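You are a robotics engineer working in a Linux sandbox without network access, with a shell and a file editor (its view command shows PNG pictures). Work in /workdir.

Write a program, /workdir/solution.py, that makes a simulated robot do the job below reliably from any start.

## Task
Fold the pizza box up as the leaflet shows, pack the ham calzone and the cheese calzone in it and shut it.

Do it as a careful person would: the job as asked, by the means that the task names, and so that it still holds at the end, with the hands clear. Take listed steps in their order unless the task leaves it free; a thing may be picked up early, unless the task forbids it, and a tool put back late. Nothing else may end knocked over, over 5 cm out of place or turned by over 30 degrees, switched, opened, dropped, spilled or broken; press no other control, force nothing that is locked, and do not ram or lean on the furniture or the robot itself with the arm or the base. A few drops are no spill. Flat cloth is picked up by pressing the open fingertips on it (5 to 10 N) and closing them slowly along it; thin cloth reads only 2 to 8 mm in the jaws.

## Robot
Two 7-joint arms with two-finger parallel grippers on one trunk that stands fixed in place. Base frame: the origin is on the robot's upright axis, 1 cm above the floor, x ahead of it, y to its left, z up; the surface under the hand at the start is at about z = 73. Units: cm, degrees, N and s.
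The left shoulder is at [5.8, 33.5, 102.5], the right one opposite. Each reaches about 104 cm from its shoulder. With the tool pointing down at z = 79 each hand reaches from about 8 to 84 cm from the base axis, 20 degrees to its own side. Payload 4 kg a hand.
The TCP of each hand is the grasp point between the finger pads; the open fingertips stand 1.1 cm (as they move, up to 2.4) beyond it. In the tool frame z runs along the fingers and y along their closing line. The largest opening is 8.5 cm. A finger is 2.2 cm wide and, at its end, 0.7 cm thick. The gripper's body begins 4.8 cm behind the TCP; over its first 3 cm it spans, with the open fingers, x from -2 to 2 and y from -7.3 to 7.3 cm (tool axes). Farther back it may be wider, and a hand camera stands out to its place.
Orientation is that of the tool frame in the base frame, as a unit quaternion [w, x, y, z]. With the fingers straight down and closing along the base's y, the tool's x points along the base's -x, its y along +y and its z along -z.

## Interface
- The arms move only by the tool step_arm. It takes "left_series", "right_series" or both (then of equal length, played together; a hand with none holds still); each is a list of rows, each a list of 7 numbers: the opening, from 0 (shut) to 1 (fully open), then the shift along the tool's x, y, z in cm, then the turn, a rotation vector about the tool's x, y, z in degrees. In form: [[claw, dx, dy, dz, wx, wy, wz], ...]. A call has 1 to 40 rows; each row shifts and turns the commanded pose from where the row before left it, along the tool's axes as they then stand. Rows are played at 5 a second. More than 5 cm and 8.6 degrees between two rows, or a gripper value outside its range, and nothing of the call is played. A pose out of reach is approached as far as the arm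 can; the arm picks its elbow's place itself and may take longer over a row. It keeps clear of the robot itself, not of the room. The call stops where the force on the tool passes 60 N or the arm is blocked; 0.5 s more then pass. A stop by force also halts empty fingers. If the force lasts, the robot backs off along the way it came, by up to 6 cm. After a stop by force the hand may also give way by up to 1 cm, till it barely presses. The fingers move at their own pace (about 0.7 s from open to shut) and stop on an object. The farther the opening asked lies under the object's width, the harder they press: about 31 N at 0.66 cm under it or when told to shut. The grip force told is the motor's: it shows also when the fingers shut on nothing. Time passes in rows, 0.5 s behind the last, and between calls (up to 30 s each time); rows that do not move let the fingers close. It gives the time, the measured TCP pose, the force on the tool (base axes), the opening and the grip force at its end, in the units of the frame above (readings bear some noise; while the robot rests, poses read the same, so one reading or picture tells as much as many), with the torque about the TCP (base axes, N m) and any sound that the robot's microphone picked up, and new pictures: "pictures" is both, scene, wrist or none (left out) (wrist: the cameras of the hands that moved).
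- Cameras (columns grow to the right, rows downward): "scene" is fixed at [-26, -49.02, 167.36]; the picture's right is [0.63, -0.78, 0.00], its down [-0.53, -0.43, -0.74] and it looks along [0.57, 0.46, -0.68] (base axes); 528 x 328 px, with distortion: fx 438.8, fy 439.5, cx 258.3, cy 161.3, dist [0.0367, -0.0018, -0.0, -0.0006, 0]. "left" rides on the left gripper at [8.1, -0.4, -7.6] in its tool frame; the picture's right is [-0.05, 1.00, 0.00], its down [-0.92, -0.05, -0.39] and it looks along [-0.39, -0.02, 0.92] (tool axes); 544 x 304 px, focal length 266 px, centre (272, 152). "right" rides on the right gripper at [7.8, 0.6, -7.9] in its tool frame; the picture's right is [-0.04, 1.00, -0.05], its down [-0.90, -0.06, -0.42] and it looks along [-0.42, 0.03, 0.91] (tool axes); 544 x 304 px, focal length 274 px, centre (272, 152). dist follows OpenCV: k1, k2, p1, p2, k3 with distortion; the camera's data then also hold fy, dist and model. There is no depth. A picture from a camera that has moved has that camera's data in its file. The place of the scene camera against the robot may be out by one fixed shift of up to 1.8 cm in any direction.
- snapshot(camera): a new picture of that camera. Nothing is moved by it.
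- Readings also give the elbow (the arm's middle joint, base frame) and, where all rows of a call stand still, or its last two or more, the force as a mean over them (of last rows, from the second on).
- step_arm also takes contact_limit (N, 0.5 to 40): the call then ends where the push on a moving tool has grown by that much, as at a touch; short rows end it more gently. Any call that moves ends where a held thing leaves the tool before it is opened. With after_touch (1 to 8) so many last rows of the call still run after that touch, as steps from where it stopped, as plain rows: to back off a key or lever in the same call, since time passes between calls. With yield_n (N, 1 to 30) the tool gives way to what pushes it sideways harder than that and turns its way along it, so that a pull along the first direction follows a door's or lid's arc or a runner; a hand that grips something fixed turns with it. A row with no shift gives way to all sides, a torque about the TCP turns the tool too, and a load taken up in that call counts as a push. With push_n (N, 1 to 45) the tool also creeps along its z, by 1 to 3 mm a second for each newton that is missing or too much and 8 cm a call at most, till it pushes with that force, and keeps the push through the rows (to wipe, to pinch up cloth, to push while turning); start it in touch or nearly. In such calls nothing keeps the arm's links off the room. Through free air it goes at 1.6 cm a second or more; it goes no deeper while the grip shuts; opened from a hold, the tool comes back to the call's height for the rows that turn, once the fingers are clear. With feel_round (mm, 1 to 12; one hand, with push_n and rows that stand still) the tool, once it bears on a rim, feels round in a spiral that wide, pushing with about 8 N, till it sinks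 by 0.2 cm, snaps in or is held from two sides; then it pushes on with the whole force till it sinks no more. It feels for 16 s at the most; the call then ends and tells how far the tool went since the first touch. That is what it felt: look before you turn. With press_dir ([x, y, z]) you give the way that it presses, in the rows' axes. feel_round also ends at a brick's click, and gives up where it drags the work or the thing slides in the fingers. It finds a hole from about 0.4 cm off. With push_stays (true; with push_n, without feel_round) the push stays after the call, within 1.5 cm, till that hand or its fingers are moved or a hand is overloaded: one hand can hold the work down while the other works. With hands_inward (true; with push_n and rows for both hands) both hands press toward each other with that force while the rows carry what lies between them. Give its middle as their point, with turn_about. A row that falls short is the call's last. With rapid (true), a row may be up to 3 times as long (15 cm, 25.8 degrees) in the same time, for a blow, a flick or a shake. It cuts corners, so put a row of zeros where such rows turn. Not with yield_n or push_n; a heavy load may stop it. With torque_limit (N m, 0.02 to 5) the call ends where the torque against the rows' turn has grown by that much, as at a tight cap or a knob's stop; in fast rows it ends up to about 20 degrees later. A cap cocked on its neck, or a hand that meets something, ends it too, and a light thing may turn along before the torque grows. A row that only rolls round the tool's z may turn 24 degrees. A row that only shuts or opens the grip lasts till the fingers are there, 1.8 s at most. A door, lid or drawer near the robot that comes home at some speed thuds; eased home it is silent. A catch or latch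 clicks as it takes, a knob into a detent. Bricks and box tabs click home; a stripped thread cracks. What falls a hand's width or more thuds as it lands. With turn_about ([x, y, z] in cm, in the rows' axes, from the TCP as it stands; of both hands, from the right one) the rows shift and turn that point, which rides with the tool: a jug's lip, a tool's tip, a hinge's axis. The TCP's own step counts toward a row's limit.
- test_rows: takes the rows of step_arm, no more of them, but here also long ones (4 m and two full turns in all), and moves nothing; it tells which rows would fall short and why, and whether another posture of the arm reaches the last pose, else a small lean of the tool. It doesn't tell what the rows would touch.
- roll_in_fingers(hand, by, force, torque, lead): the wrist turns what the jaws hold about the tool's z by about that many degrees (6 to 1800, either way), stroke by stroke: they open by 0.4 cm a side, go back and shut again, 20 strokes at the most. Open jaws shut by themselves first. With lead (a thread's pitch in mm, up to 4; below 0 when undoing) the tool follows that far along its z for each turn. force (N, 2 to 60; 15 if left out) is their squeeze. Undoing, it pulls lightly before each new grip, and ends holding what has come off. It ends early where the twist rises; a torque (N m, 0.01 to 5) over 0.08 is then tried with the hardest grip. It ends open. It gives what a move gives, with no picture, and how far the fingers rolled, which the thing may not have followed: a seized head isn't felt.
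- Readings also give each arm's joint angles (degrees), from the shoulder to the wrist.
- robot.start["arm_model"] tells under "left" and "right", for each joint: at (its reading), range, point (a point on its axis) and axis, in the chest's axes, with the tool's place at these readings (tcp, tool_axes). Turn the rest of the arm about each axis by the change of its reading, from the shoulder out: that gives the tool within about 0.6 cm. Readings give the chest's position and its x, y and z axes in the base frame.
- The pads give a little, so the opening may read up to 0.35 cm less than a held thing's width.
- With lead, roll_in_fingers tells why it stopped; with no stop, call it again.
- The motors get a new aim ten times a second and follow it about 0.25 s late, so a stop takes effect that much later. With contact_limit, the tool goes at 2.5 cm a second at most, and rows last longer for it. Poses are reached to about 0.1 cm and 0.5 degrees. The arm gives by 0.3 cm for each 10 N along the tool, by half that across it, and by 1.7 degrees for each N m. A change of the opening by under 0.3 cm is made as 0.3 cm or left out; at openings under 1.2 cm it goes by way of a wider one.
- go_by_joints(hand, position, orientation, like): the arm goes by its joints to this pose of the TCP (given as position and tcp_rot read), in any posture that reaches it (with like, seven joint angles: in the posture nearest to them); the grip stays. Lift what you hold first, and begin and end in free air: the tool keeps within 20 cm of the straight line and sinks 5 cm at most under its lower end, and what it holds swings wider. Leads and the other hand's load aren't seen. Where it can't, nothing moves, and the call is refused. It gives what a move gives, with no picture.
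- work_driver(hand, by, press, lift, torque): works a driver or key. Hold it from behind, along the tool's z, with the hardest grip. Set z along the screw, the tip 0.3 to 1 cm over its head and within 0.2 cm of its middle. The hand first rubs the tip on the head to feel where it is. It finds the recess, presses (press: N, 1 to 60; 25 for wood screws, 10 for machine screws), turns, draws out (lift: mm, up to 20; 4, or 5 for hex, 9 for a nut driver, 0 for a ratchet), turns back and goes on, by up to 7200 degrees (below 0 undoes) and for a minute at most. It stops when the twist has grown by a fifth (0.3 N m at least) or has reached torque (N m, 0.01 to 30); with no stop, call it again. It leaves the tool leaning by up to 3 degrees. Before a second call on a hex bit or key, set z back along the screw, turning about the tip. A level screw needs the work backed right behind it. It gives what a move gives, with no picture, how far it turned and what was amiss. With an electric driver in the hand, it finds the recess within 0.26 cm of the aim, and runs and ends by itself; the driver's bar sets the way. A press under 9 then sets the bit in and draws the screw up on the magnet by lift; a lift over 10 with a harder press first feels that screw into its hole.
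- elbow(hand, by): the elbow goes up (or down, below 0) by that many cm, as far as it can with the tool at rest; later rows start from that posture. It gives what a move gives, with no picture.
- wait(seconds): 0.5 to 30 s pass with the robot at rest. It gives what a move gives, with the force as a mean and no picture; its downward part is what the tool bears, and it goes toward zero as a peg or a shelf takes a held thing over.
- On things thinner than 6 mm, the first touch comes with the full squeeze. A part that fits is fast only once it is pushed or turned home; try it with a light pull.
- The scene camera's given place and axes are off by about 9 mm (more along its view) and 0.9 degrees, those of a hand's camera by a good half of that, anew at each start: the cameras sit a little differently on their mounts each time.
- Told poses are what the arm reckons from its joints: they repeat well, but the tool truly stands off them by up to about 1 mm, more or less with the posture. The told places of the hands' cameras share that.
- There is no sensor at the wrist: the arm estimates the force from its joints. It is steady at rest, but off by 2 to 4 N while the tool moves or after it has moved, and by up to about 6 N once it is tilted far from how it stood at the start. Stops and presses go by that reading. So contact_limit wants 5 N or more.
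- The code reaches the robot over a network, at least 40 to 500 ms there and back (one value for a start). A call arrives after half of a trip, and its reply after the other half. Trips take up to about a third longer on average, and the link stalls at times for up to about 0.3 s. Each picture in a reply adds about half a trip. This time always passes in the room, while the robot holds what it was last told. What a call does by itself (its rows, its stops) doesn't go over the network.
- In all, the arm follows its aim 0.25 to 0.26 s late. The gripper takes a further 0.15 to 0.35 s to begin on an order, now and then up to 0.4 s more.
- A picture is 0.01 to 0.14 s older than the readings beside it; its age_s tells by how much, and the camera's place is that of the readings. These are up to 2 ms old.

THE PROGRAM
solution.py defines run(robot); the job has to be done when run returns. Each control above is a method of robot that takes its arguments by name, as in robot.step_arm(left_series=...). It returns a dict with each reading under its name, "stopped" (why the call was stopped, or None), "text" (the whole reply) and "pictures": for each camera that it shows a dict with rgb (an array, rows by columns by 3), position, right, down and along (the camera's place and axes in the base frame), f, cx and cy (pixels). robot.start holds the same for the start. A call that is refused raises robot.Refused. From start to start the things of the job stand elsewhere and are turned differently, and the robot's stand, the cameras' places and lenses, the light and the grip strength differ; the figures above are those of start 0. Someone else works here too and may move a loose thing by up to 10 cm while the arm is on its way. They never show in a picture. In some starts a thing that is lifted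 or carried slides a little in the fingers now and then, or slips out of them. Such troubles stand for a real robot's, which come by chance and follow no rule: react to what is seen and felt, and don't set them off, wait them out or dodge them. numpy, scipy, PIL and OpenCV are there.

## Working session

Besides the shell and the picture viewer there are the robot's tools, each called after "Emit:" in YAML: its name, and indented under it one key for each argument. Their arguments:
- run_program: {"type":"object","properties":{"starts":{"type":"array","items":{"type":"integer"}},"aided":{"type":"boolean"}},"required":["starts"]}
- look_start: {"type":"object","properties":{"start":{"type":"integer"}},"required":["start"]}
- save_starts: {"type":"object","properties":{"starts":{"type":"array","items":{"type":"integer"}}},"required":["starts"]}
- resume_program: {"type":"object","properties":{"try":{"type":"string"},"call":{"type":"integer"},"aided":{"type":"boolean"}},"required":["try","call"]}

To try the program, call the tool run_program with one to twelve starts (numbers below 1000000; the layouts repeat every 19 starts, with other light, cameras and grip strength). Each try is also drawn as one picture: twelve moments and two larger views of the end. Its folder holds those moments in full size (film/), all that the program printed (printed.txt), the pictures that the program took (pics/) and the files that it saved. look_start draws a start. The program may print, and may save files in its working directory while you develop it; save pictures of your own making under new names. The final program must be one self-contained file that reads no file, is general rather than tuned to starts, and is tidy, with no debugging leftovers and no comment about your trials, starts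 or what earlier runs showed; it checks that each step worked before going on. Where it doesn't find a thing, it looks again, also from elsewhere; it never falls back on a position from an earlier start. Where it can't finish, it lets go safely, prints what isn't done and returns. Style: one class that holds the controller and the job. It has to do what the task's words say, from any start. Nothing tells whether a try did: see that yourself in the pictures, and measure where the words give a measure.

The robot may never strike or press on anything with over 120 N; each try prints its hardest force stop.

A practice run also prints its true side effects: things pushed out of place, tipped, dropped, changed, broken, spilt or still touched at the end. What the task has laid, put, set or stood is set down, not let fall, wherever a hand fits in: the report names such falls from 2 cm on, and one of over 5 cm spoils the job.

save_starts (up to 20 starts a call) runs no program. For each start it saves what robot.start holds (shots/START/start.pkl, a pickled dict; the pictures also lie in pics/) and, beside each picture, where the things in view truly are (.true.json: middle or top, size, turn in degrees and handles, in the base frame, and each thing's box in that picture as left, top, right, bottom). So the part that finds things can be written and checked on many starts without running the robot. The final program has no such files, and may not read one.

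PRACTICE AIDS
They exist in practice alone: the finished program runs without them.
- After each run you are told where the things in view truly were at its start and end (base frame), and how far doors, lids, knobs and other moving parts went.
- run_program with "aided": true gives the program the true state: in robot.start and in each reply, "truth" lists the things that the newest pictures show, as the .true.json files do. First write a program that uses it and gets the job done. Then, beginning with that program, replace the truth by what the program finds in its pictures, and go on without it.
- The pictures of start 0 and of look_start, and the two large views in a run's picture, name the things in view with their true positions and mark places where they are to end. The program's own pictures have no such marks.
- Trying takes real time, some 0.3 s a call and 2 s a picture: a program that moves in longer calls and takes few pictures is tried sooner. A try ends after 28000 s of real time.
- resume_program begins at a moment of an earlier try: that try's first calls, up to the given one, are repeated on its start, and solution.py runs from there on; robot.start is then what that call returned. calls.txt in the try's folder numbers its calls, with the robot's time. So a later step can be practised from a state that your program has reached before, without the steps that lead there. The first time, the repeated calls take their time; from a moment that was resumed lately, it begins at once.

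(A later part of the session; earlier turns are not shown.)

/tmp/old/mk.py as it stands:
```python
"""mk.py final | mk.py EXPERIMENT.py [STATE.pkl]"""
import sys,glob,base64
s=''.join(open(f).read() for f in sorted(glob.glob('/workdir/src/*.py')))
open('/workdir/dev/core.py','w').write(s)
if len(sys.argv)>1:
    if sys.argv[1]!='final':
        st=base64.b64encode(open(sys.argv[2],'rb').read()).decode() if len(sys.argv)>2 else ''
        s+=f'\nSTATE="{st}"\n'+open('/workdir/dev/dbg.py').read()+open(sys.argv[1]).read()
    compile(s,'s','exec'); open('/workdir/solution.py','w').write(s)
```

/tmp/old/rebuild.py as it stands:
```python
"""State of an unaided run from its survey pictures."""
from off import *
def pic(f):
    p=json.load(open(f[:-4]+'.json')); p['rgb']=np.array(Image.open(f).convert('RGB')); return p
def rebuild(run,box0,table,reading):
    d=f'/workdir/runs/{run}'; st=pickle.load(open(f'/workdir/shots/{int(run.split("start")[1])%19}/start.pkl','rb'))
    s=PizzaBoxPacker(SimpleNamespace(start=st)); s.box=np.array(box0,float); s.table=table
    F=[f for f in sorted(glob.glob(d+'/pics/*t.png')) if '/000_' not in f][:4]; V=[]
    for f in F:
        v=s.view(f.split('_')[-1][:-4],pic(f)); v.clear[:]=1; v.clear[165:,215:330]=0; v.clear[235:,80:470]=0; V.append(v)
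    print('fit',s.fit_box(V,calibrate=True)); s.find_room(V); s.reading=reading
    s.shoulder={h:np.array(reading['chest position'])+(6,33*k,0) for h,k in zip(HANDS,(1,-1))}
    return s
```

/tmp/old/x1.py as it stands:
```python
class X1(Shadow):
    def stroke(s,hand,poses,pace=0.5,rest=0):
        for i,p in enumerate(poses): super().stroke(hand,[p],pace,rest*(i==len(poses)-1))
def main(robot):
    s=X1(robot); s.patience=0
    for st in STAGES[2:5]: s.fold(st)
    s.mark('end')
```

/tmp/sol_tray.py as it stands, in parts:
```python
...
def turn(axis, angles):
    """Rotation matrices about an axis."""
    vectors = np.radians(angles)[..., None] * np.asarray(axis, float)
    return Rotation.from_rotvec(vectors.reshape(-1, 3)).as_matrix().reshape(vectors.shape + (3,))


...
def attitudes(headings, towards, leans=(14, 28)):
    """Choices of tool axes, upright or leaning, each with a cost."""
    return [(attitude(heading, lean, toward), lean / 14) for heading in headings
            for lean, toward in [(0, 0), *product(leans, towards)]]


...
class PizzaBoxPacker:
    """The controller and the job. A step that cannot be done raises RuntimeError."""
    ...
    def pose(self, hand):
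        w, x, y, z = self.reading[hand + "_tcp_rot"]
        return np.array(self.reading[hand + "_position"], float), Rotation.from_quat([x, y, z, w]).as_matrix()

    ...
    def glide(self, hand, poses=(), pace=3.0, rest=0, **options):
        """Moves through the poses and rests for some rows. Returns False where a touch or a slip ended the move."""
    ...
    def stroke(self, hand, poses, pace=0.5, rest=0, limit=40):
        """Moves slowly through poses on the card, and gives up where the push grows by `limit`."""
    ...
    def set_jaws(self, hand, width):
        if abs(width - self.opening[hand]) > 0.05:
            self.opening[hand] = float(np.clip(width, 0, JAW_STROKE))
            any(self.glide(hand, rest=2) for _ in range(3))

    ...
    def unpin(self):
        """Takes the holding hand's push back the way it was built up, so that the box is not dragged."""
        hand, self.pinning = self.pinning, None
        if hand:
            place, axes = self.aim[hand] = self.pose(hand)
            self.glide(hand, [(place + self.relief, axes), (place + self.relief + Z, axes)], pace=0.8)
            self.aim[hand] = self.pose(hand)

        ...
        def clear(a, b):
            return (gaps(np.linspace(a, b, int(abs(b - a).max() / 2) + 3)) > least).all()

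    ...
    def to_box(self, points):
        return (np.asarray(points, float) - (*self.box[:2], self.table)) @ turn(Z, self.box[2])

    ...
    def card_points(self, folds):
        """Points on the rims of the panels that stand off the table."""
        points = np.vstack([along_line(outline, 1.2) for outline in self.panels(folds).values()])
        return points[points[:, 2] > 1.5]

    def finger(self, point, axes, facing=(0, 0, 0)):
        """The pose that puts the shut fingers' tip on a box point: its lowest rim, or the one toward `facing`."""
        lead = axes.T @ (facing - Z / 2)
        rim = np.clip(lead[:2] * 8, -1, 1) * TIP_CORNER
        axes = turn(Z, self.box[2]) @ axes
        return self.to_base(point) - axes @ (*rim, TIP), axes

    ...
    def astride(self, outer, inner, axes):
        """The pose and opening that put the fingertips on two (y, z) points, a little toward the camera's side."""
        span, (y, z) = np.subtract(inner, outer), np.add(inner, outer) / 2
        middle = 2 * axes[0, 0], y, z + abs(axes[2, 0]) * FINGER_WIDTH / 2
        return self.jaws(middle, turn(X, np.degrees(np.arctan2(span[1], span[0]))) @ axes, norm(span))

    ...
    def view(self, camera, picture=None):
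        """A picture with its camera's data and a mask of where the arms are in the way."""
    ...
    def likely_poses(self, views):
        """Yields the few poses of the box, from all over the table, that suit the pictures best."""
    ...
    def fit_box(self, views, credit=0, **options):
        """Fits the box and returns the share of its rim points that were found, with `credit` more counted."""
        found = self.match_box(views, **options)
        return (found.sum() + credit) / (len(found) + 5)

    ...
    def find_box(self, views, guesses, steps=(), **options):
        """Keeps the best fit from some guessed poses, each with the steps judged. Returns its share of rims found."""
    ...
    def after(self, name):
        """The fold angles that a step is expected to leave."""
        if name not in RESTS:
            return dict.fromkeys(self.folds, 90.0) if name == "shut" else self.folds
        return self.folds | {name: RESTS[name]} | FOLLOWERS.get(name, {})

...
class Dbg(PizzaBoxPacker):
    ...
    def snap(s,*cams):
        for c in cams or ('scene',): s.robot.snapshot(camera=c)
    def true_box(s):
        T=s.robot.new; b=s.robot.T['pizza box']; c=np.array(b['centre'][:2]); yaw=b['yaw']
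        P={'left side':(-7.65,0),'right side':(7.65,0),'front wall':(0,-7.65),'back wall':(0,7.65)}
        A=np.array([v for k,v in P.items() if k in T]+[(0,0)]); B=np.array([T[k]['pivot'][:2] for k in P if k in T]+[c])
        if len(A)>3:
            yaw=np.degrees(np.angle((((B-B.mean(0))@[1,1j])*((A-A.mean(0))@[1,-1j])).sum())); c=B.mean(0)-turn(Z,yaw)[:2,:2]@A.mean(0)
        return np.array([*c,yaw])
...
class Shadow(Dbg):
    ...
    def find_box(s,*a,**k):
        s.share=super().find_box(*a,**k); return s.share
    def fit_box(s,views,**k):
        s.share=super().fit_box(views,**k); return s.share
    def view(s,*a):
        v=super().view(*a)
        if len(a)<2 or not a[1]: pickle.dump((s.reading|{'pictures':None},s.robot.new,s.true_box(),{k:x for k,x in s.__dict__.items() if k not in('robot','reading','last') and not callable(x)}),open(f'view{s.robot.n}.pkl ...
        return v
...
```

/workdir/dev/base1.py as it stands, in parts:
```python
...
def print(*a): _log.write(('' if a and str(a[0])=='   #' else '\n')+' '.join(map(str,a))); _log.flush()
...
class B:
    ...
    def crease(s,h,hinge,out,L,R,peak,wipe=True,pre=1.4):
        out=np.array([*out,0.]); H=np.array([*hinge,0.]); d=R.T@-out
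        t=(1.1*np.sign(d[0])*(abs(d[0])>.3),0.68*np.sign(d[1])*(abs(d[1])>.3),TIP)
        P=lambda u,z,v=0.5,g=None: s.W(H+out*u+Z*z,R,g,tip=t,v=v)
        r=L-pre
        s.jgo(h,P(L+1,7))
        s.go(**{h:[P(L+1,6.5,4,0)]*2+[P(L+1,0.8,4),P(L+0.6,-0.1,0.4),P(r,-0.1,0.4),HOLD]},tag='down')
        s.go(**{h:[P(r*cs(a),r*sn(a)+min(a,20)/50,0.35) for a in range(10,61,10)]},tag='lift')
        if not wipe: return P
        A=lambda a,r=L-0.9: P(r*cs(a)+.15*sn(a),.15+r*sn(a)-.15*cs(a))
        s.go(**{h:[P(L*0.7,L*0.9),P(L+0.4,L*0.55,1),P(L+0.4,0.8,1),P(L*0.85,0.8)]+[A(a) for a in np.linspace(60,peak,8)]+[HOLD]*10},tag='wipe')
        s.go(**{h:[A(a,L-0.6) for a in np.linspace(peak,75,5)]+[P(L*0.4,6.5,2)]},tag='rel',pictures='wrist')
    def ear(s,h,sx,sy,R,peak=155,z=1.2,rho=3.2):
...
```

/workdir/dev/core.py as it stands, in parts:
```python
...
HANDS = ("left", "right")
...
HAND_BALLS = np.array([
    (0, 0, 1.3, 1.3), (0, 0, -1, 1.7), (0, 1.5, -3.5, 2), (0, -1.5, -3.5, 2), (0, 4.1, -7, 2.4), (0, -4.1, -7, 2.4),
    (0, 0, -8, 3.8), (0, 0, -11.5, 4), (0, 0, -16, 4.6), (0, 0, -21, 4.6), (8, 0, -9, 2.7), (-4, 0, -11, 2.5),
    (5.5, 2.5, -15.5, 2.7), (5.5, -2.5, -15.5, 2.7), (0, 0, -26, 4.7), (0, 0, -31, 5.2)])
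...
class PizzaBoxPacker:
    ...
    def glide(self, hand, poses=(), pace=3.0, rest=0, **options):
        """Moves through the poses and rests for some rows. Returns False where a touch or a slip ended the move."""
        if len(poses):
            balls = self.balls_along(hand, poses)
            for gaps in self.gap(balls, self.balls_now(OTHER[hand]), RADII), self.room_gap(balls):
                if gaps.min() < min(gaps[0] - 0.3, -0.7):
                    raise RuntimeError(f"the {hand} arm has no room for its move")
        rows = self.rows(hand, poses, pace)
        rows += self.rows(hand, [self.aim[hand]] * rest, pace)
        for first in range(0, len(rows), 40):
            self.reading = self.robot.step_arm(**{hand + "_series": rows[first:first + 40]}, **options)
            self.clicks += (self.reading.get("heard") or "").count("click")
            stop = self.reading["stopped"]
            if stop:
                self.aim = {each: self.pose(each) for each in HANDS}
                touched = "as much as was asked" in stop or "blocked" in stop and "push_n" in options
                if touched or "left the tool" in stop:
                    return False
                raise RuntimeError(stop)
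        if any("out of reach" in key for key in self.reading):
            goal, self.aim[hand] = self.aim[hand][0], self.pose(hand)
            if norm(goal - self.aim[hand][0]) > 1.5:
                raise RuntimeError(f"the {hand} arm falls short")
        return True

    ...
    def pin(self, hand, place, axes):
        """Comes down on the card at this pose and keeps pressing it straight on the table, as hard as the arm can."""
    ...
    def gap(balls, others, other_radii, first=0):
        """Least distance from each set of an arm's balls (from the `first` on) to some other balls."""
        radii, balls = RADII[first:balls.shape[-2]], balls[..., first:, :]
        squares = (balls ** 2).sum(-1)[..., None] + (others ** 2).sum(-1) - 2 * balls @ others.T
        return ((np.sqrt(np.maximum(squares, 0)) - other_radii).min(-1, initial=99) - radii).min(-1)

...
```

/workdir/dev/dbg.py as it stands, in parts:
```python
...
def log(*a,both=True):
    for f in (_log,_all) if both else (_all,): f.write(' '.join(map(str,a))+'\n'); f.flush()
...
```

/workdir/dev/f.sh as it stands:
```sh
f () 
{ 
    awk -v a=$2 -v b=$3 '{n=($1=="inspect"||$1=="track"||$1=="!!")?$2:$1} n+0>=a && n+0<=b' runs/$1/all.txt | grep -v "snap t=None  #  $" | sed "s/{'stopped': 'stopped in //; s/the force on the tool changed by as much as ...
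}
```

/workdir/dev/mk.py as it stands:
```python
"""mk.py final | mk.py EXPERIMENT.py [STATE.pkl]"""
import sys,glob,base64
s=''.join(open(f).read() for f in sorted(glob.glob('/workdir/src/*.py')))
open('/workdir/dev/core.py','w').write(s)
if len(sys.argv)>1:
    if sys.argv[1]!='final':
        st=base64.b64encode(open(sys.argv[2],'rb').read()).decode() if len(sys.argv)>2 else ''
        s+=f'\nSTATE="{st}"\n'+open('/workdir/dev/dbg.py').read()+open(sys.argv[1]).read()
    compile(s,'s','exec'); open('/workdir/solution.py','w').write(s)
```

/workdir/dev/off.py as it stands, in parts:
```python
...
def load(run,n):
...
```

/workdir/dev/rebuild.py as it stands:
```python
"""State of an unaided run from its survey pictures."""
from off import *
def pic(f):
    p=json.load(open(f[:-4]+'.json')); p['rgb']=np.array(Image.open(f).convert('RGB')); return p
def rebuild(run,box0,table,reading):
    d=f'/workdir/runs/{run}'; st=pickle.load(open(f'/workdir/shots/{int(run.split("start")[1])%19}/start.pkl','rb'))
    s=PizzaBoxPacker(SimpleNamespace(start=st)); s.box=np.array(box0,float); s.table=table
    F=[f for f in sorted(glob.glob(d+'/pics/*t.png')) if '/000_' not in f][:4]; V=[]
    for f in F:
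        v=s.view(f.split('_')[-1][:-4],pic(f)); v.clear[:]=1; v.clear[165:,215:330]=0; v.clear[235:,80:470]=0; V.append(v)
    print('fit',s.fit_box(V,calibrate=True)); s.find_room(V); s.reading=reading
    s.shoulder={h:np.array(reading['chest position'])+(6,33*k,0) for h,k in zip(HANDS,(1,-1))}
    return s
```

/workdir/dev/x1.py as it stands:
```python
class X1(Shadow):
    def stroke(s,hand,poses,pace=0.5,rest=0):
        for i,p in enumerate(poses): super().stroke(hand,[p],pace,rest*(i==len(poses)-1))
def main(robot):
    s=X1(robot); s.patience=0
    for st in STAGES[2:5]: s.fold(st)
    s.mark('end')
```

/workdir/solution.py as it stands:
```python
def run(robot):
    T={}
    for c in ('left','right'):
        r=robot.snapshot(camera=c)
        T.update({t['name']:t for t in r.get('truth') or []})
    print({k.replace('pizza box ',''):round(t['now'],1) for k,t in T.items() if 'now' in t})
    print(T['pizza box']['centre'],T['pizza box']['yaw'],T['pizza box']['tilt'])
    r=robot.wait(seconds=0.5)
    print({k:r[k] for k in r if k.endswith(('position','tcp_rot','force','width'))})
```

```bash
cd /workdir && cat > /tmp/e1.py <<'E'

def main(robot):
    s=Shadow(robot); s.robot.loud=1; s.patience=5
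    s.aim={h:s.pose(h) for h in HANDS}; s.opening=dict.fromkeys(HANDS,0.); s.pinning='right'; s.snap('left','right')
    s.box=s.true_box(); s.table=s.robot.T['pizza box']['centre'][2]-.15; log(s.box,s.table)
    hand='left'; cur=turn(Z,-s.box[2])@s.aim[hand][1]
    axes=max((a for h in (0,180) for a,c in attitudes([h],[h],(12,24))),key=lambda a:(a*cur).sum()); log(axes,cur)
    log('first',s.to_box(s.finger((-5,-7.4,10),axes)[0]),s.to_box(s.aim[hand][0]))
    shut = (-16, 10), (-16, 5), (-11.7, 6.2), (-9.3, 6.8), (-7, 6.6), (-5.2, 5.6), (-4.3, 4.8)
    outer = (-9.5, 5.6), (-9.3, 3.3), (-7.8, 2.7), (-7.9, 2.1), (-8, 1.3), (-8, 0.7)
    inner = (-4, 4.7), (-3.9, 4.2), (-3.7, 3.8), (-4.1, 2.2), (-4.7, 1.3), (-5.4, 0.7)
    keys = list(zip(shut + outer, shut + inner))
    on_ears = [(sx * x, -7.4, z) for sx in (-1, 1) for x, z in ((5, 10), (6.9, 5.4), (5, 4.15), (5, 10))]
    s.stroke(hand, [s.finger(point, axes) for point in on_ears], limit=25); s.snap('left')
    for k in keys:
        s.glide(hand,[s.astride(*k,axes)],0.5,contact_limit=25,pictures='both')
    s.set_jaws(hand,0); s.snap('left','scene')
E
python3 dev/mk.py /tmp/e1.py runs/094_start280/state209.pkl
```

```text
(no output)
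```

Emit:
resume_program:
  try: "092_start223"
  call: 216
  aided: true

```text
start 223: the program ran to its end; ended at 645 s after 3 calls; force stops 0; side effects: pizza box is still touched; pizza box right side is still touched; picture: runs/096_start223/film.png
truly, at the start (base frame, cm): pizza box middle [52.1, 37.0, 74.9], turned -87.0 degrees; ham calzone middle [56.0, 7.6, 77.0], turned 169.0 degrees; pizza box inside top [52.3, 37.0, 75.0], turned -87.0 degrees; cheese calzone middle [59.8, 17.0, 77.0], turned 32.0 degrees; pizza box left front ear middle [41.6, 46.4, 74.9], turned to -0.0 degrees (shut 90.0, open 0.0); pizza box left side middle [51.7, 46.8, 74.9], turned to 0.0 degrees (shut 90.0, open 0.0); pizza box front wall middle [42.3, 36.6, 74.9], turned to -0.0 degrees (shut 90.0, open 0.0); pizza box wall top middle [39.8, 36.5, 74.9], turned to -0.0 degrees (shut 90.0, open 0.0); pizza box inner wall middle [37.3, 36.4, 74.9], turned to -0.0 degrees (shut 90.0, open 0.0); baking board middle [56.7, 12.9, 75.3], turned 156.0 degrees; pizza box left back ear middle [61.4, 47.2, 74.9], turned to 0.0 degrees (shut 90.0, open 0.0); pizza box right front ear middle [42.5, 26.8, 74.9], turned to -0.0 degrees (shut 90.0, open 0.0); pizza box back wall middle [61.9, 37.5, 74.9], turned to -0.0 degrees (shut 90.0, open 0.0); pizza box right side middle [52.5, 27.2, 74.9], turned to 0.0 degrees (shut 90.0, open 0.0); pizza box right back ear middle [62.3, 27.7, 74.9], turned to 0.0 degrees (shut 90.0, open 0.0); pizza box left lid wing middle [71.1, 46.7, 74.9], turned to 0.0 degrees (shut 90.0, open 0.0)
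truly, at the end (base frame, cm): pizza box middle [48.8, 36.7, 74.9], turned -97.0 degrees; ham calzone middle [56.0, 7.6, 77.0], turned 169.0 degrees; pizza box inside top [49.0, 36.6, 75.0], turned -97.0 degrees; cheese calzone middle [59.8, 17.0, 77.0], turned 32.0 degrees; pizza box right back ear middle [55.5, 30.1, 77.4], turned to 86.0 degrees (shut 90.0, open 0.0); pizza box right side middle [47.8, 28.6, 77.0], turned to 78.7 degrees (shut 90.0, open 0.0); pizza box back wall middle [58.5, 35.4, 74.9], turned to 0.0 degrees (shut 90.0, open 0.0); pizza box left back ear middle [56.8, 40.9, 77.0], turned to 87.8 degrees (shut 90.0, open 0.0); pizza box left front ear middle [41.9, 42.5, 77.0], turned to 84.1 degrees (shut 90.0, open 0.0); pizza box inner wall middle [36.4, 38.2, 79.6], turned to 6.2 degrees (shut 90.0, open 0.0); pizza box left side middle [49.8, 44.3, 77.0], turned to 89.6 degrees (shut 90.0, open 0.0); pizza box right front ear middle [40.4, 32.2, 77.5], turned to 81.6 degrees (shut 90.0, open 0.0); pizza box wall top middle [37.3, 38.1, 77.3], turned to 33.9 degrees (shut 90.0, open 0.0); pizza box front wall middle [39.3, 37.9, 75.9], turned to 29.2 degrees (shut 90.0, open 0.0); pizza box lid middle [67.8, 34.2, 74.9], turned to -0.0 degrees (shut 90.0, open 0.0); pizza box right lid wing middle [66.9, 25.4, 74.9], turned to 0.0 degrees (shut 90.0, open 0.0)
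truly, parts that move: pizza box left front ear turns from 90 (shut) to 0 (open) degrees: -0 at the start, -0 to 84.1 on the way, 84.1 at the end; pizza box left side turns from 90 (shut) to 0 (open) degrees: 0 at the start, 0 to 89.7 on the way, 89.6 at the end; pizza box front wall turns from 90 (shut) to 0 (open) degrees: -0 at the start, -0 to 29.2 on the way, 29.2 at the end; pizza box wall top turns from 90 (shut) to 0 (open) degrees: -0 at the start, -0 to 33.9 on the way, 33.9 at the end; pizza box inner wall turns from 90 (shut) to 0 (open) degrees: -0 at the start, -0 to 6.2 on the way, 6.2 at the end; pizza box left back ear turns from 90 (shut) to 0 (open) degrees: 0 at the start, 0 to 87.8 on the way, 87.8 at the end; pizza box right front ear turns from 90 (shut) to 0 (open) degrees: -0 at the start, -0 to 81.6 on the way, 81.6 at the end; pizza box back wall turns from 90 (shut) to 0 (open) degrees: -0 at the start, -0 to -0 on the way, 0 at the end
```

```bash
cd /workdir && cp /tmp/sol_092.py solution.py; cat runs/096_start223/log.txt | sed 's/  */ /g' | cut -c1-170; sed -n 216,229p runs/092_start223/calls.txt | tr '\n' ' '; . dev/f.sh; f 094_start280 216 234
```

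```text
211 snap t=None # 
212 snap t=None # 
[ 48.8 36.7 -97.3] 74.75
[[-0.9 0. 0.4]
 [ 0. 1. -0. ]
 [-0.4 0. -0.9]] [[-0.9 0. 0.4]
 [ 0. 1. 0. ]
 [-0.4 0. -0.9]]
first [-5. -7.4 12.6] [-4.9 -7.5 12.6]
Traceback (most recent call last):
 File "solution.py", line 1762, in run
 try: main(robot)
 File "solution.py", line 1778, in main
 s.stroke(hand, [s.finger(point, axes) for point in on_ears], limit=25); s.snap('left')
 File "solution.py", line 199, in stroke
 if not self.glide(hand, poses, pace, rest, contact_limit=limit):
 File "solution.py", line 178, in glide
 raise RuntimeError(f"the {hand} arm has no room for its move")
RuntimeError: the left arm has no room for its move

216 642.5 s snapshot 217 651.8 s step_arm 218 659.6 s step_arm 219 668.5 s step_arm 220 677.3 s step_arm 221 679.0 s step_arm 222 681.8 s step_arm 223 682.9 s step_arm 224 685.0 s step_arm 225 686.2 s step_arm 226 688.0 s step_arm 227 689.4 s step_arm 228 693.1 s go_by_joints 229 695.9 s go_by_joints  track 216 0.88 moved[-0.1 0.1 -0.2] err[0.2 -0. 0.1]
217 step r[0. -7.4 10.4] F[-1 0 -1] # 
218 step r[3.9 -7.4 10.5] F[1 0 -2] # RS=88 
219 step r[1.8 -10.3 7.] F[2 -1 -1] # LS=87 LFE=85 FW=56 WT=46 
220 step r[1.8 -6.5 1.5] F[-1 3 0] w2.48 g2 # LS=90 RS=90 LFE=90 RFE=91 FW=90 WT=98 IW=56 row 40 (right hand): the held thing left the tool; the comma
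221 step r[1.8 -6.6 1.3] F[0 3 4] w2.59 g1 # RFE=90 FW=88 
222 step r[1.8 -7.3 1.4] F[3 -6 5] w0.97 g39 # FW=90 WT=70 IW=110 
223 step r[1.7 -7.3 1.5] F[0 2 2] w1.15 g39 # WT=76 IW=104 
224 step r[1.8 -7.1 1.3] F[-2 8 -1] w1.37 g39 # WT=69 
225 step r[1.8 -7.3 1.4] F[3 -3 1] w1.19 g39 # WT=79 IW=102 
226 step r[1.8 -7.1 1.3] F[-3 7 3] w1.33 g38 # WT=70 IW=105 
227 step r[1.7 -7.3 1.4] F[1 -3 2] w1.19 g38 # WT=79 IW=102 
228 step r[1.8 -7.1 1.4] F[0 5 3] w1.33 g39 # WT=68 IW=107 
229 step r[1.8 -7.3 1.5] F[3 -1 0] w1.19 g38 # WT=78 IW=102 
230 step r[1.8 -7. 1.4] F[0 5 3] w1.33 g39 # WT=65 IW=110 
231 step r[1.8 -7.3 1.5] F[3 -4 1] w1.15 g39 # WT=79 IW=101 {'heard': 'click, click'}
232 step r[1.8 -7. 1.3] F[-1 7 1] w1.37 g40 # WT=76 
233 step r[1.8 -7.3 1.5] F[4 -4 3] w1.15 g39 # WT=80 
234 step r[1.7 -7. 1.3] F[-3 9 -2] w1.37 g39 # WT=76 IW=103 
```

```bash
cd /workdir && sed -i "s/s.robot.loud=1; s.patience=5/s.robot.loud=1; s.patience=5; s.obstacles={}/" /tmp/e1.py && python3 dev/mk.py /tmp/e1.py runs/094_start280/state209.pkl && sed -i 's/if gaps.min() < min(gaps\[0\] - 0.3, -0.7):/if log("gap",gaps.min()):/' solution.py
```

```text
(no output)
```

Emit:
resume_program:
  try: "092_start223"
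  call: 216
  aided: true

```text
start 223: the program ran to its end; ended at 699 s after 22 calls; force stops 0; side effects: pizza box is still touched; pizza box front is still touched; pizza box inner is still touched; pizza box right side is still touched; picture: runs/097_start223/film.png
truly, at the start (base frame, cm): pizza box middle [52.1, 37.0, 74.9], turned -87.0 degrees; ham calzone middle [56.0, 7.6, 77.0], turned 169.0 degrees; pizza box inside top [52.3, 37.0, 75.0], turned -87.0 degrees; cheese calzone middle [59.8, 17.0, 77.0], turned 32.0 degrees; pizza box left front ear middle [41.6, 46.4, 74.9], turned to -0.0 degrees (shut 90.0, open 0.0); pizza box left side middle [51.7, 46.8, 74.9], turned to 0.0 degrees (shut 90.0, open 0.0); pizza box front wall middle [42.3, 36.6, 74.9], turned to -0.0 degrees (shut 90.0, open 0.0); pizza box wall top middle [39.8, 36.5, 74.9], turned to -0.0 degrees (shut 90.0, open 0.0); pizza box inner wall middle [37.3, 36.4, 74.9], turned to -0.0 degrees (shut 90.0, open 0.0); baking board middle [56.7, 12.9, 75.3], turned 156.0 degrees; pizza box left back ear middle [61.4, 47.2, 74.9], turned to 0.0 degrees (shut 90.0, open 0.0); pizza box right front ear middle [42.5, 26.8, 74.9], turned to -0.0 degrees (shut 90.0, open 0.0); pizza box back wall middle [61.9, 37.5, 74.9], turned to -0.0 degrees (shut 90.0, open 0.0); pizza box right side middle [52.5, 27.2, 74.9], turned to 0.0 degrees (shut 90.0, open 0.0); pizza box right back ear middle [62.3, 27.7, 74.9], turned to 0.0 degrees (shut 90.0, open 0.0); pizza box left lid wing middle [71.1, 46.7, 74.9], turned to 0.0 degrees (shut 90.0, open 0.0)
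truly, at the end (base frame, cm): pizza box middle [48.9, 36.5, 74.9], turned -98.0 degrees; ham calzone middle [56.0, 7.6, 77.0], turned 169.0 degrees; pizza box inside top [49.1, 36.5, 75.0], turned -98.0 degrees; cheese calzone middle [59.8, 17.0, 77.0], turned 32.0 degrees; pizza box left front ear middle [42.4, 42.5, 77.1], turned to 90.0 degrees (shut 90.0, open 0.0); pizza box inner wall middle [42.0, 37.5, 77.4], turned to 120.4 degrees (shut 90.0, open 0.0); pizza box wall top middle [41.7, 37.5, 79.4], turned to 58.9 degrees (shut 90.0, open 0.0); pizza box front wall middle [41.4, 37.6, 77.0], turned to 90.6 degrees (shut 90.0, open 0.0); pizza box right back ear middle [55.6, 30.3, 77.1], turned to 86.0 degrees (shut 90.0, open 0.0); pizza box right side middle [47.9, 28.9, 77.0], turned to 87.3 degrees (shut 90.0, open 0.0); pizza box back wall middle [58.7, 35.2, 74.9], turned to 0.0 degrees (shut 90.0, open 0.0); pizza box left back ear middle [57.0, 40.8, 77.1], turned to 87.8 degrees (shut 90.0, open 0.0); pizza box left side middle [50.0, 44.2, 77.0], turned to 87.5 degrees (shut 90.0, open 0.0); pizza box lid middle [67.9, 34.0, 74.9], turned to -0.0 degrees (shut 90.0, open 0.0); pizza box right lid wing middle [67.0, 25.2, 74.9], turned to 0.0 degrees (shut 90.0, open 0.0); pizza box left lid wing middle [69.4, 42.7, 74.9], turned to 0.0 degrees (shut 90.0, open 0.0)
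truly, parts that move: pizza box left front ear turns from 90 (shut) to 0 (open) degrees: -0 at the start, -0 to 109.5 on the way, 90 at the end; pizza box left side turns from 90 (shut) to 0 (open) degrees: 0 at the start, 0 to 89.7 on the way, 87.5 at the end; pizza box front wall turns from 90 (shut) to 0 (open) degrees: -0 at the start, -0 to 91.5 on the way, 90.6 at the end; pizza box wall top turns from 90 (shut) to 0 (open) degrees: -0 at the start, -0 to 58.9 on the way, 58.9 at the end; pizza box inner wall turns from 90 (shut) to 0 (open) degrees: -0 at the start, -0 to 120.8 on the way, 120.4 at the end; pizza box left back ear turns from 90 (shut) to 0 (open) degrees: 0 at the start, 0 to 87.8 on the way, 87.8 at the end; pizza box right front ear turns from 90 (shut) to 0 (open) degrees: -0 at the start, -0 to 98.7 on the way, 92.7 at the end; pizza box back wall turns from 90 (shut) to 0 (open) degrees: -0 at the start, -0 to -0 on the way, 0 at the end
```

```bash
cd /workdir && cp /tmp/sol_092.py solution.py; cat runs/097_start223/log.txt | sed 's/  */ /g' | awk '/^gap/{printf "%.1f ",$2; next}{print}' | cut -c1-170 | tail -n +11; ls runs/097_start223/pics | grep png | tr '\n' ' '
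```

```text
214 step t=661.9 l[ 6. -7.4 10.7] F[0 1 0] # 
215 snap t=None # 
2.7 14.9 216 step t=668.0 l[ -1.8 -16.1 10.7] F[ 1 2 -2] # 
11.9 9.9 217 step t=671.1 l[ -1.7 -16.1 5.6] F[ 1 -1 0] # 
9.1 10.1 218 step t=674.0 l[ -1.7 -11.7 6.8] F[ 1 -2 0] # LS=88 FW=48 WT=39 
8.0 11.3 219 step t=676.1 l[-1.8 -9.3 7.4] F[ 1 -2 0] # LFE=87 FW=64 WT=42 
7.1 11.5 220 step t=678.2 l[-1.8 -7.1 7.2] F[ 2 -1 1] # LFE=88 RFE=87 FW=79 WT=46 IW=8 
6.5 10.5 221 step t=680.3 l[-1.8 -5.4 6.4] F[ 2 -5 4] # LFE=91 RFE=99 FW=91 WT=48 IW=16 
6.3 9.7 222 step t=682.0 l[-1.8 -4.4 5.6] F[ 1 -4 4] # RS=80 LFE=110 WT=44 IW=41 
6.2 9.6 223 step t=685.6 l[-1.8 -6.6 5.9] F[3 2 4] w5.6 g0 # LFE=90 RFE=97 WT=50 
6.2 8.2 224 step t=687.3 l[-1.8 -6.6 4.6] F[3 0 7] w5.64 g2 # WT=48 IW=47 
6.9 7.8 225 step t=689.1 l[-1.8 -5.8 4.1] F[ 3 -2 8] w4.35 g1 # WT=45 IW=57 
6.7 6.9 226 step t=690.9 l[-1.8 -5.9 3.2] F[ 3 -3 11] w4.05 g4 # RS=82 RFE=93 WT=35 IW=90 
6.5 6.1 227 step t=692.9 l[-1.8 -6.2 2.5] F[ 3 0 11] w3.49 g4 pin[-0.2 0.1 0. ] # RS=84 WT=41 IW=99 
6.4 5.6 228 step t=694.9 l[-1.8 -6.5 1.6] F[2 2 7] w2.72 g4 # FW=89 WT=46 IW=106 
229 step t=697.7 l[-1.8 -7.2 1.3] F[ 0 -9 4] w0.92 g20 # RS=87 FW=91 WT=58 IW=121 
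230 snap t=None # 
231 snap t=None # piz[ 48.9 36.5 74.9 -98. 0. ] 
259_right.png 261_left.png 262_right.png 265_left.png 266_left.png 266_scene.png 267_left.png 267_scene.png 268_left.png 268_scene.png 269_left.png 269_scene.png 270_left.png 270_scene.png 271_left.png 271_scene.png 272_left.png 272_scene.png 273_left.png 273_scene.png 274_left.png 274_scene.png 275_left.png 275_scene.png 276_left.png 276_scene.png 277_left.png 277_scene.png 278_left.png 278_scene.png 280_left.png 281_scene.png 
```

```bash
cd /workdir && cat > dev/pingap.py <<'E'
from off import *
import re,os
R=[]
for d in sorted(glob.glob('/workdir/runs/08[4-9]_*')+glob.glob('/workdir/runs/094_*')):
    if not os.path.exists(d+'/all.txt'): continue
    steps=[(int(m[1]),m[2]) for l in open(d+'/all.txt') if (m:=re.match(r'(\d+) (raise_panel \S+|crease_top|roll_inner_wall|turn_ear|crease_back|raise_back)',l))]
    ns=sorted(int(f.split('view')[-1][:-4]) for f in glob.glob(d+'/view*.pkl')); last={}
    for n in ns:
        reading,T,B,D=pickle.load(open(f'{d}/view{n}.pkl','rb'))
        now={k:T[k]['now'] for k in T if 'now' in T[k] and ('side' in k or 'back ear' in k)}
        if not D['pinning']: last.update(now); continue
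        st=[s for a,s in steps if a<=n]
        if not st or st[-1] not in('raise_panel front','crease_top','roll_inner_wall'): continue
        s=PizzaBoxPacker.__new__(PizzaBoxPacker); s.__dict__.update(D); s.reading=reading
        p,ax=s.pose(s.pinning); balls=s.to_box(p+HAND_BALLS[:,:3]@ax.T)
        g=s.gap(balls,s.card_points(s.folds),0)
        dev={k:round(now[k]-last[k]) for k in now if k in last and abs(now[k]-last[k])>2}
        R.append((g,d[-12:],n,st[-1],dev))
R.sort(key=lambda r:r[0]); print(len(R),np.percentile([r[0] for r in R],[0,10,25,50,75]))
for r in R:
    if r[4]: print(f'{r[0]:.2f}',*r[1:])
print(np.percentile([r[0] for r in R if 'roll' in r[3]],[0,10,25,50,75]))
E
dev/py pingap.py | tail -40
python3 - <<'E'
s=open('/tmp/e1.py').read()
s=s.replace("    shut = (-16","    p,ax=s.aim['right']; s.relief=Z*1.8; s.unpin(); p=p+turn(Z,s.box[2])@(-1.5,0,0); s.glide('right',[(p+Z*2,ax)],0.5); s.pin('right',p,ax); s.snap('left','right'); s.box=s.true_box()\n    shut = (-16")
s=s.replace("pictures='both'","pictures='wrist'")
open('/tmp/e2.py','w').write(s)
E
python3 dev/mk.py /tmp/e2.py runs/094_start280/state209.pkl
```

```text
354 [0.5 0.8 1.  1.3 1.8]
0.66 /085_start78 165 crease_top {'left side': -4}
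0.66 /085_start78 166 crease_top {'left side': -4}
0.71 087_start116 139 raise_panel front {'left side': -8}
0.71 087_start116 140 raise_panel front {'left side': -8}
[0.5 0.7 0.9 1.3 1.8]
```

Emit:
resume_program:
  try: "092_start223"
  call: 216
  aided: true

```text
start 223: the program ran to its end; ended at 655 s after 10 calls; force stops 0; side effects: pizza box is still touched; picture: runs/098_start223/film.png
truly, at the start (base frame, cm): pizza box middle [52.1, 37.0, 74.9], turned -87.0 degrees; ham calzone middle [56.0, 7.6, 77.0], turned 169.0 degrees; pizza box inside top [52.3, 37.0, 75.0], turned -87.0 degrees; cheese calzone middle [59.8, 17.0, 77.0], turned 32.0 degrees; pizza box left front ear middle [41.6, 46.4, 74.9], turned to -0.0 degrees (shut 90.0, open 0.0); pizza box left side middle [51.7, 46.8, 74.9], turned to 0.0 degrees (shut 90.0, open 0.0); pizza box front wall middle [42.3, 36.6, 74.9], turned to -0.0 degrees (shut 90.0, open 0.0); pizza box wall top middle [39.8, 36.5, 74.9], turned to -0.0 degrees (shut 90.0, open 0.0); pizza box inner wall middle [37.3, 36.4, 74.9], turned to -0.0 degrees (shut 90.0, open 0.0); baking board middle [56.7, 12.9, 75.3], turned 156.0 degrees; pizza box left back ear middle [61.4, 47.2, 74.9], turned to 0.0 degrees (shut 90.0, open 0.0); pizza box right front ear middle [42.5, 26.8, 74.9], turned to -0.0 degrees (shut 90.0, open 0.0); pizza box back wall middle [61.9, 37.5, 74.9], turned to -0.0 degrees (shut 90.0, open 0.0); pizza box right side middle [52.5, 27.2, 74.9], turned to 0.0 degrees (shut 90.0, open 0.0); pizza box right back ear middle [62.3, 27.7, 74.9], turned to 0.0 degrees (shut 90.0, open 0.0); pizza box left lid wing middle [71.1, 46.7, 74.9], turned to 0.0 degrees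 (shut 90.0, open 0.0)
truly, at the end (base frame, cm): pizza box middle [48.5, 36.2, 74.9], turned -97.0 degrees; ham calzone middle [56.0, 7.6, 77.0], turned 169.0 degrees; pizza box inside top [48.7, 36.2, 75.0], turned -97.0 degrees; cheese calzone middle [59.8, 17.0, 77.0], turned 32.0 degrees; pizza box right back ear middle [55.3, 29.6, 77.4], turned to 86.0 degrees (shut 90.0, open 0.0); pizza box back wall middle [58.3, 35.0, 74.9], turned to 0.0 degrees (shut 90.0, open 0.0); pizza box left back ear middle [56.5, 40.4, 77.0], turned to 87.8 degrees (shut 90.0, open 0.0); pizza box right side middle [47.5, 28.2, 77.0], turned to 78.7 degrees (shut 90.0, open 0.0); pizza box left side middle [49.5, 43.8, 77.0], turned to 89.6 degrees (shut 90.0, open 0.0); pizza box left front ear middle [41.6, 42.0, 77.0], turned to 84.0 degrees (shut 90.0, open 0.0); pizza box inner wall middle [36.1, 37.7, 79.6], turned to 6.2 degrees (shut 90.0, open 0.0); pizza box right front ear middle [40.2, 31.7, 77.5], turned to 81.6 degrees (shut 90.0, open 0.0); pizza box wall top middle [37.0, 37.6, 77.3], turned to 33.9 degrees (shut 90.0, open 0.0); pizza box front wall middle [39.0, 37.4, 75.9], turned to 29.1 degrees (shut 90.0, open 0.0); pizza box lid middle [67.5, 33.8, 74.9], turned to -0.0 degrees (shut 90.0, open 0.0); pizza box right lid wing middle [66.7, 25.0, 74.9], turned to 0.0 degrees (shut 90.0, open 0.0)
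truly, parts that move: pizza box left front ear turns from 90 (shut) to 0 (open) degrees: -0 at the start, -0 to 84.1 on the way, 84 at the end; pizza box left side turns from 90 (shut) to 0 (open) degrees: 0 at the start, 0 to 89.7 on the way, 89.6 at the end; pizza box front wall turns from 90 (shut) to 0 (open) degrees: -0 at the start, -0 to 29.2 on the way, 29.1 at the end; pizza box wall top turns from 90 (shut) to 0 (open) degrees: -0 at the start, -0 to 33.9 on the way, 33.9 at the end; pizza box inner wall turns from 90 (shut) to 0 (open) degrees: -0 at the start, -0 to 6.2 on the way, 6.2 at the end; pizza box left back ear turns from 90 (shut) to 0 (open) degrees: 0 at the start, 0 to 87.8 on the way, 87.8 at the end; pizza box right front ear turns from 90 (shut) to 0 (open) degrees: -0 at the start, -0 to 81.6 on the way, 81.6 at the end; pizza box back wall turns from 90 (shut) to 0 (open) degrees: -0 at the start, -0 to -0 on the way, 0 at the end
```

```bash
cd /workdir && cp /tmp/sol_092.py solution.py; cat runs/098_start223/log.txt | sed 's/  */ /g; s/t=[0-9.None]* //' | cut -c1-170 | tail -n +11
```

```text
214 step r[0.5 3.6 2.3] F[ 1 2 -2] # 
215 step r[0.3 3.7 1.2] F[-1 5 0] # 
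216 step r[0.4 3.6 0.5] F[ 1 2 21] # 
217 step r[0.4 3.6 0.5] F[-1 4 24] # 
218 snap # 
219 snap # 
Traceback (most recent call last):
 File "solution.py", line 1762, in run
 try: main(robot)
 File "solution.py", line 1779, in main
 s.stroke(hand, [s.finger(point, axes) for point in on_ears], limit=25); s.snap('left')
 File "solution.py", line 199, in stroke
 if not self.glide(hand, poses, pace, rest, contact_limit=limit):
 File "solution.py", line 178, in glide
 raise RuntimeError(f"the {hand} arm has no room for its move")
RuntimeError: the left arm has no room for its move
```

```bash
cd /workdir && cat > /tmp/a.py <<'E'
from rebuild import *
d='/workdir/runs/092_start223'
calls=[int(l.split()[0]) for l in open(d+'/calls.txt') if 'snapshot' in l]
P=sorted(glob.glob(d+'/pics/*t.png'),key=lambda p:int(p.split('/')[-1].split('_')[0]))[2:]
st=pickle.load(open('/workdir/shots/14/start.pkl','rb'))
s=rebuild('092_start223',(52.1,37,-87),74.75,st); s.reading=st
ims=[]
for c,f in zip(calls,P):
    p=pic(f)
    if 20<c<235 and p['position'][2]>100:
        v=s.view(f.split('_')[-1][:-4],p); v.rgb=p['rgb']; v.clear[:]=1; v.clear[185:,265:340]=0; v.clear[255:,130:470]=0
        F=dict.fromkeys(RESTS,0.); best=None
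        for k in (2,6,7,8):
            s.folds=dict(F)
            for n in list(RESTS)[:k]: s.folds=s.after(n)
            sh=s.find_box([v],s.likely_poses([v]))
            if not best or sh>best[0]: best=sh,s.box,s.folds,k
        _,s.box,s.folds,k=best
        for _ in range(3): sh=s.fit_box([v])
        print(c,k,round(sh,2),s.box,{n:round(a) for n,a in s.folds.items() if a})
E
cp /tmp/a.py dev/x1.py; dev/py x1.py; grep -c . runs/092_start223/calls.txt; awk '{printf "%s%s ", $1, substr($4,1,2)}' runs/092_start223/calls.txt | cut -c1-950
```

```text
fit 0.9707903780068728
39 2 0.74 [ 52.1  37.  -88.4] {'side-1': 89, 'side1': 102, 'ear-1-1': -41, 'ear1-1': -43, 'ear-11': -43, 'ear11': -38}
42 6 0.41 [65.1 35.2 89.1] {'side-1': 84, 'side1': 84, 'ear-1-1': 85, 'ear1-1': 85, 'ear-11': 85, 'ear11': 85}
53 8 0.55 [ 49.4  35.7 -68. ] {'side-1': 74, 'side1': 78, 'ear-1-1': 84, 'ear1-1': 85, 'ear-11': 85, 'ear11': 85, 'front': 39, 'top': 43}
76 6 0.83 [ 46.6  37.3 -68.2] {'side-1': 89, 'side1': 87, 'ear-1-1': 85, 'ear1-1': 85, 'ear-11': 85, 'ear11': 86}
79 2 0.82 [ 46.8  37.4 -68.2] {'side-1': 89, 'side1': 87, 'ear-1-1': -41, 'ear1-1': -39, 'ear-11': -42, 'ear11': -37}
134 6 0.95 [ 46.7  37.5 -68. ] {'side-1': 78, 'side1': 80, 'ear-1-1': 84, 'ear1-1': 83, 'ear-11': 88, 'ear11': 86}
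136 6 0.91 [ 46.8  37.5 -68.4] {'side-1': 79, 'side1': 79, 'ear-1-1': 85, 'ear1-1': 85, 'ear-11': 88, 'ear11': 87}
147 6 0.93 [  58.7   34.  -107.9] {'side-1': 89, 'side1': 80, 'ear-1-1': 83, 'ear1-1': 83, 'ear-11': 88, 'ear11': 87}
173 7 0.94 [  58.8   34.1 -107.6] {'side-1': 82, 'side1': 80, 'ear-1-1': 82, 'ear1-1': 82, 'ear-11': 88, 'ear11': 86, 'front': 46}
194 8 0.95 [  58.8   34.1 -107.5] {'side-1': 82, 'side1': 80, 'ear-1-1': 79, 'ear1-1': 82, 'ear-11': 89, 'ear11': 88, 'front': 35, 'top': 34}
196 8 0.91 [  58.9   33.9 -107.3] {'side-1': 81, 'side1': 80, 'ear-1-1': 81, 'ear1-1': 81, 'ear-11': 88, 'ear11': 88, 'front': 35, 'top': 34}
207 8 0.91 [ 48.7  36.7 -97.4] {'side-1': 89, 'side1': 80, 'ear-1-1': 83, 'ear1-1': 85, 'ear-11': 90, 'ear11': 88, 'front': 30, 'top': 36}
230 6 0.87 [ 48.8  36.7 -97.8] {'side-1': 87, 'side1': 78, 'ear-1-1': 80, 'ear1-1': 82, 'ear-11': 90, 'ear11': 87}
233 6 0.86 [ 48.9  36.6 -97.7] {'side-1': 87, 'side1': 79, 'ear-1-1': 83, 'ear1-1': 83, 'ear-11': 85, 'ear11': 85}
667
1st 2st 3go 4sn 5go 6sn 7go 8sn 9go 10go 11sn 12go 13go 14sn 15st 16st 17st 18go 19go 20sn 21st 22st 23st 24go 25sn 26sn 27st 28st 29st 30st 31st 32st 33st 34st 35st 36st 37go 38go 39sn 40go 41go 42sn 43go 44sn 45st 46st 47st 48st 49st 50st 51st 52go 53sn 54go 55sn 56st 57st 58go 59sn 60sn 61st 62st 63st 64st 65st 66st 67st 68st 69st 70st 71st 72st 73st 74go 75go 76sn 77go 78go 79sn 80go 81sn 82st 83st 84go 85sn 86sn 87st 88st 89st 90st 91st 92go 93sn 94st 95st 96st 97go 98sn 99sn 100st 101st 102st 103st 104st 105go 106sn 107st 108st 109st 110go 111sn 112sn 113st 114st 115st 116st 117st 118go 119go 120sn 121st 122st 123st 124go 125sn 126sn 127st 128st 129st 130st 131st 132go 133go 134sn 135go 136sn 137go 138sn 139st 140st 141st 142st 143st 144st 145st 146go 147sn 148go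 149sn 150st 151st 152go 153sn 154sn 155st 156st 157st 158st 159st 160st 161st 162st 163st 164st 165st 166st 167st 168st 169st 170st 171go 172go 173sn 174go 175sn 176st 17
```

```bash
cd /workdir && python3 dev/mk.py /tmp/e2.py runs/094_start280/state209.pkl && sed -i 's/if gaps.min() < min(gaps\[0\] - 0.3, -0.7):/if gaps.min() < -2.5:/' solution.py
```

```text
(no output)
```

Emit:
resume_program:
  try: "092_start223"
  call: 216
  aided: true

```text
start 223: the program ran to its end; ended at 706 s after 29 calls; force stops 0; side effects: pizza box is still touched; pizza box front is still touched; pizza box inner is still touched; picture: runs/099_start223/film.png
truly, at the start (base frame, cm): pizza box middle [52.1, 37.0, 74.9], turned -87.0 degrees; ham calzone middle [56.0, 7.6, 77.0], turned 169.0 degrees; pizza box inside top [52.3, 37.0, 75.0], turned -87.0 degrees; cheese calzone middle [59.8, 17.0, 77.0], turned 32.0 degrees; pizza box left front ear middle [41.6, 46.4, 74.9], turned to -0.0 degrees (shut 90.0, open 0.0); pizza box left side middle [51.7, 46.8, 74.9], turned to 0.0 degrees (shut 90.0, open 0.0); pizza box front wall middle [42.3, 36.6, 74.9], turned to -0.0 degrees (shut 90.0, open 0.0); pizza box wall top middle [39.8, 36.5, 74.9], turned to -0.0 degrees (shut 90.0, open 0.0); pizza box inner wall middle [37.3, 36.4, 74.9], turned to -0.0 degrees (shut 90.0, open 0.0); baking board middle [56.7, 12.9, 75.3], turned 156.0 degrees; pizza box left back ear middle [61.4, 47.2, 74.9], turned to 0.0 degrees (shut 90.0, open 0.0); pizza box right front ear middle [42.5, 26.8, 74.9], turned to -0.0 degrees (shut 90.0, open 0.0); pizza box back wall middle [61.9, 37.5, 74.9], turned to -0.0 degrees (shut 90.0, open 0.0); pizza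 box right side middle [52.5, 27.2, 74.9], turned to 0.0 degrees (shut 90.0, open 0.0); pizza box right back ear middle [62.3, 27.7, 74.9], turned to 0.0 degrees (shut 90.0, open 0.0); pizza box left lid wing middle [71.1, 46.7, 74.9], turned to 0.0 degrees (shut 90.0, open 0.0)
truly, at the end (base frame, cm): pizza box middle [48.5, 36.2, 74.9], turned -97.0 degrees; ham calzone middle [56.0, 7.6, 77.0], turned 169.0 degrees; pizza box inside top [48.7, 36.2, 75.0], turned -97.0 degrees; cheese calzone middle [59.8, 17.0, 77.0], turned 32.0 degrees; pizza box left front ear middle [41.9, 42.0, 77.0], turned to 89.5 degrees (shut 90.0, open 0.0); pizza box wall top middle [41.2, 37.1, 79.2], turned to 88.1 degrees (shut 90.0, open 0.0); pizza box inner wall middle [42.3, 37.0, 77.2], turned to 72.7 degrees (shut 90.0, open 0.0); pizza box front wall middle [40.9, 37.1, 77.0], turned to 89.2 degrees (shut 90.0, open 0.0); pizza box right back ear middle [55.3, 30.1, 77.0], turned to 86.0 degrees (shut 90.0, open 0.0); pizza box back wall middle [58.3, 35.0, 74.9], turned to 0.0 degrees (shut 90.0, open 0.0); pizza box left back ear middle [56.5, 40.4, 77.0], turned to 87.8 degrees (shut 90.0, open 0.0); pizza box right side middle [47.6, 28.6, 77.0], turned to 90.3 degrees (shut 90.0, open 0.0); pizza box left side middle [49.5, 43.8, 77.0], turned to 90.1 degrees (shut 90.0, open 0.0); pizza box lid middle [67.5, 33.8, 74.9], turned to -0.0 degrees (shut 90.0, open 0.0); pizza box right lid wing middle [66.7, 25.0, 74.9], turned to 0.0 degrees (shut 90.0, open 0.0); pizza box left lid wing middle [68.9, 42.5, 74.9], turned to 0.0 degrees (shut 90.0, open 0.0)
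truly, parts that move: pizza box left front ear turns from 90 (shut) to 0 (open) degrees: -0 at the start, -0 to 92.6 on the way, 89.5 at the end; pizza box left side turns from 90 (shut) to 0 (open) degrees: 0 at the start, 0 to 90.1 on the way, 90.1 at the end; pizza box front wall turns from 90 (shut) to 0 (open) degrees: -0 at the start, -0 to 90.7 on the way, 89.2 at the end; pizza box wall top turns from 90 (shut) to 0 (open) degrees: -0 at the start, -0 to 98.3 on the way, 88.1 at the end; pizza box inner wall turns from 90 (shut) to 0 (open) degrees: -0 at the start, -0 to 72.7 on the way, 72.7 at the end; pizza box left back ear turns from 90 (shut) to 0 (open) degrees: 0 at the start, 0 to 87.8 on the way, 87.8 at the end; pizza box right front ear turns from 90 (shut) to 0 (open) degrees: -0 at the start, -0 to 99 on the way, 89.5 at the end; pizza box back wall turns from 90 (shut) to 0 (open) degrees: -0 at the start, -0 to -0 on the way, 0 at the end
```

```bash
cd /workdir && cp /tmp/sol_092.py solution.py; cat runs/099_start223/log.txt | sed 's/  */ /g; s/t=[0-9.None]* //' | cut -c1-170 | tail -n +17; grep gap runs/097_start223/log.txt | head -2
```

```text
220 step l[ 1.7 -7.4 10.6] F[ 1 0 -1] # 
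221 step l[ 6.1 -7.4 10.7] F[ 2 1 -1] # RS=83 
222 snap # 
223 step l[ -1.8 -16.1 10.7] F[ 2 2 -1] # 
224 step l[ -1.7 -16. 5.6] F[2 1 1] # 
225 step l[ -1.7 -11.8 6.8] F[ 2 -2 -2] # LS=88 FW=48 WT=39 
226 step l[-1.7 -9.3 7.4] F[ 2 -1 0] # LFE=87 RFE=84 FW=64 
227 step l[-1.8 -7. 7.2] F[ 3 -2 1] # LFE=88 RFE=88 FW=79 WT=46 IW=8 
228 step l[-1.8 -5.3 6.2] F[ 1 -2 2] # LFE=92 RFE=97 FW=91 WT=56 IW=11 
229 step l[-1.8 -4.4 5.6] F[ 1 -4 3] # RFE=99 WT=67 IW=15 
230 step l[-1.8 -6.7 5.9] F[1 2 2] w5.6 g1 # RS=86 RFE=97 WT=73 
231 step l[-1.7 -6.6 4.5] F[3 1 2] w5.6 g1 # WT=78 
232 step l[-1.8 -5.8 3.9] F[ 1 -2 2] w4.24 g0 # RS=88 RFE=95 WT=84 
233 step l[-1.8 -6. 3. ] F[0 0 4] w3.79 g0 # LS=90 RS=90 RFE=93 WT=98 IW=22 
234 step l[-1.9 -6.2 2. ] F[1 2 4] w3.28 g1 # RFE=91 IW=40 
235 step l[-1.8 -6.6 1.5] F[1 3 4] w2.65 g2 # IW=53 
236 step l[-1.8 -6.8 1.5] F[ 2 -2 6] w2.11 g29 # RFE=90 WT=90 IW=70 
237 snap # LFE=90 
238 snap # IW=72 
gap -0.7100746053062159
gap 9.057935379902634
```

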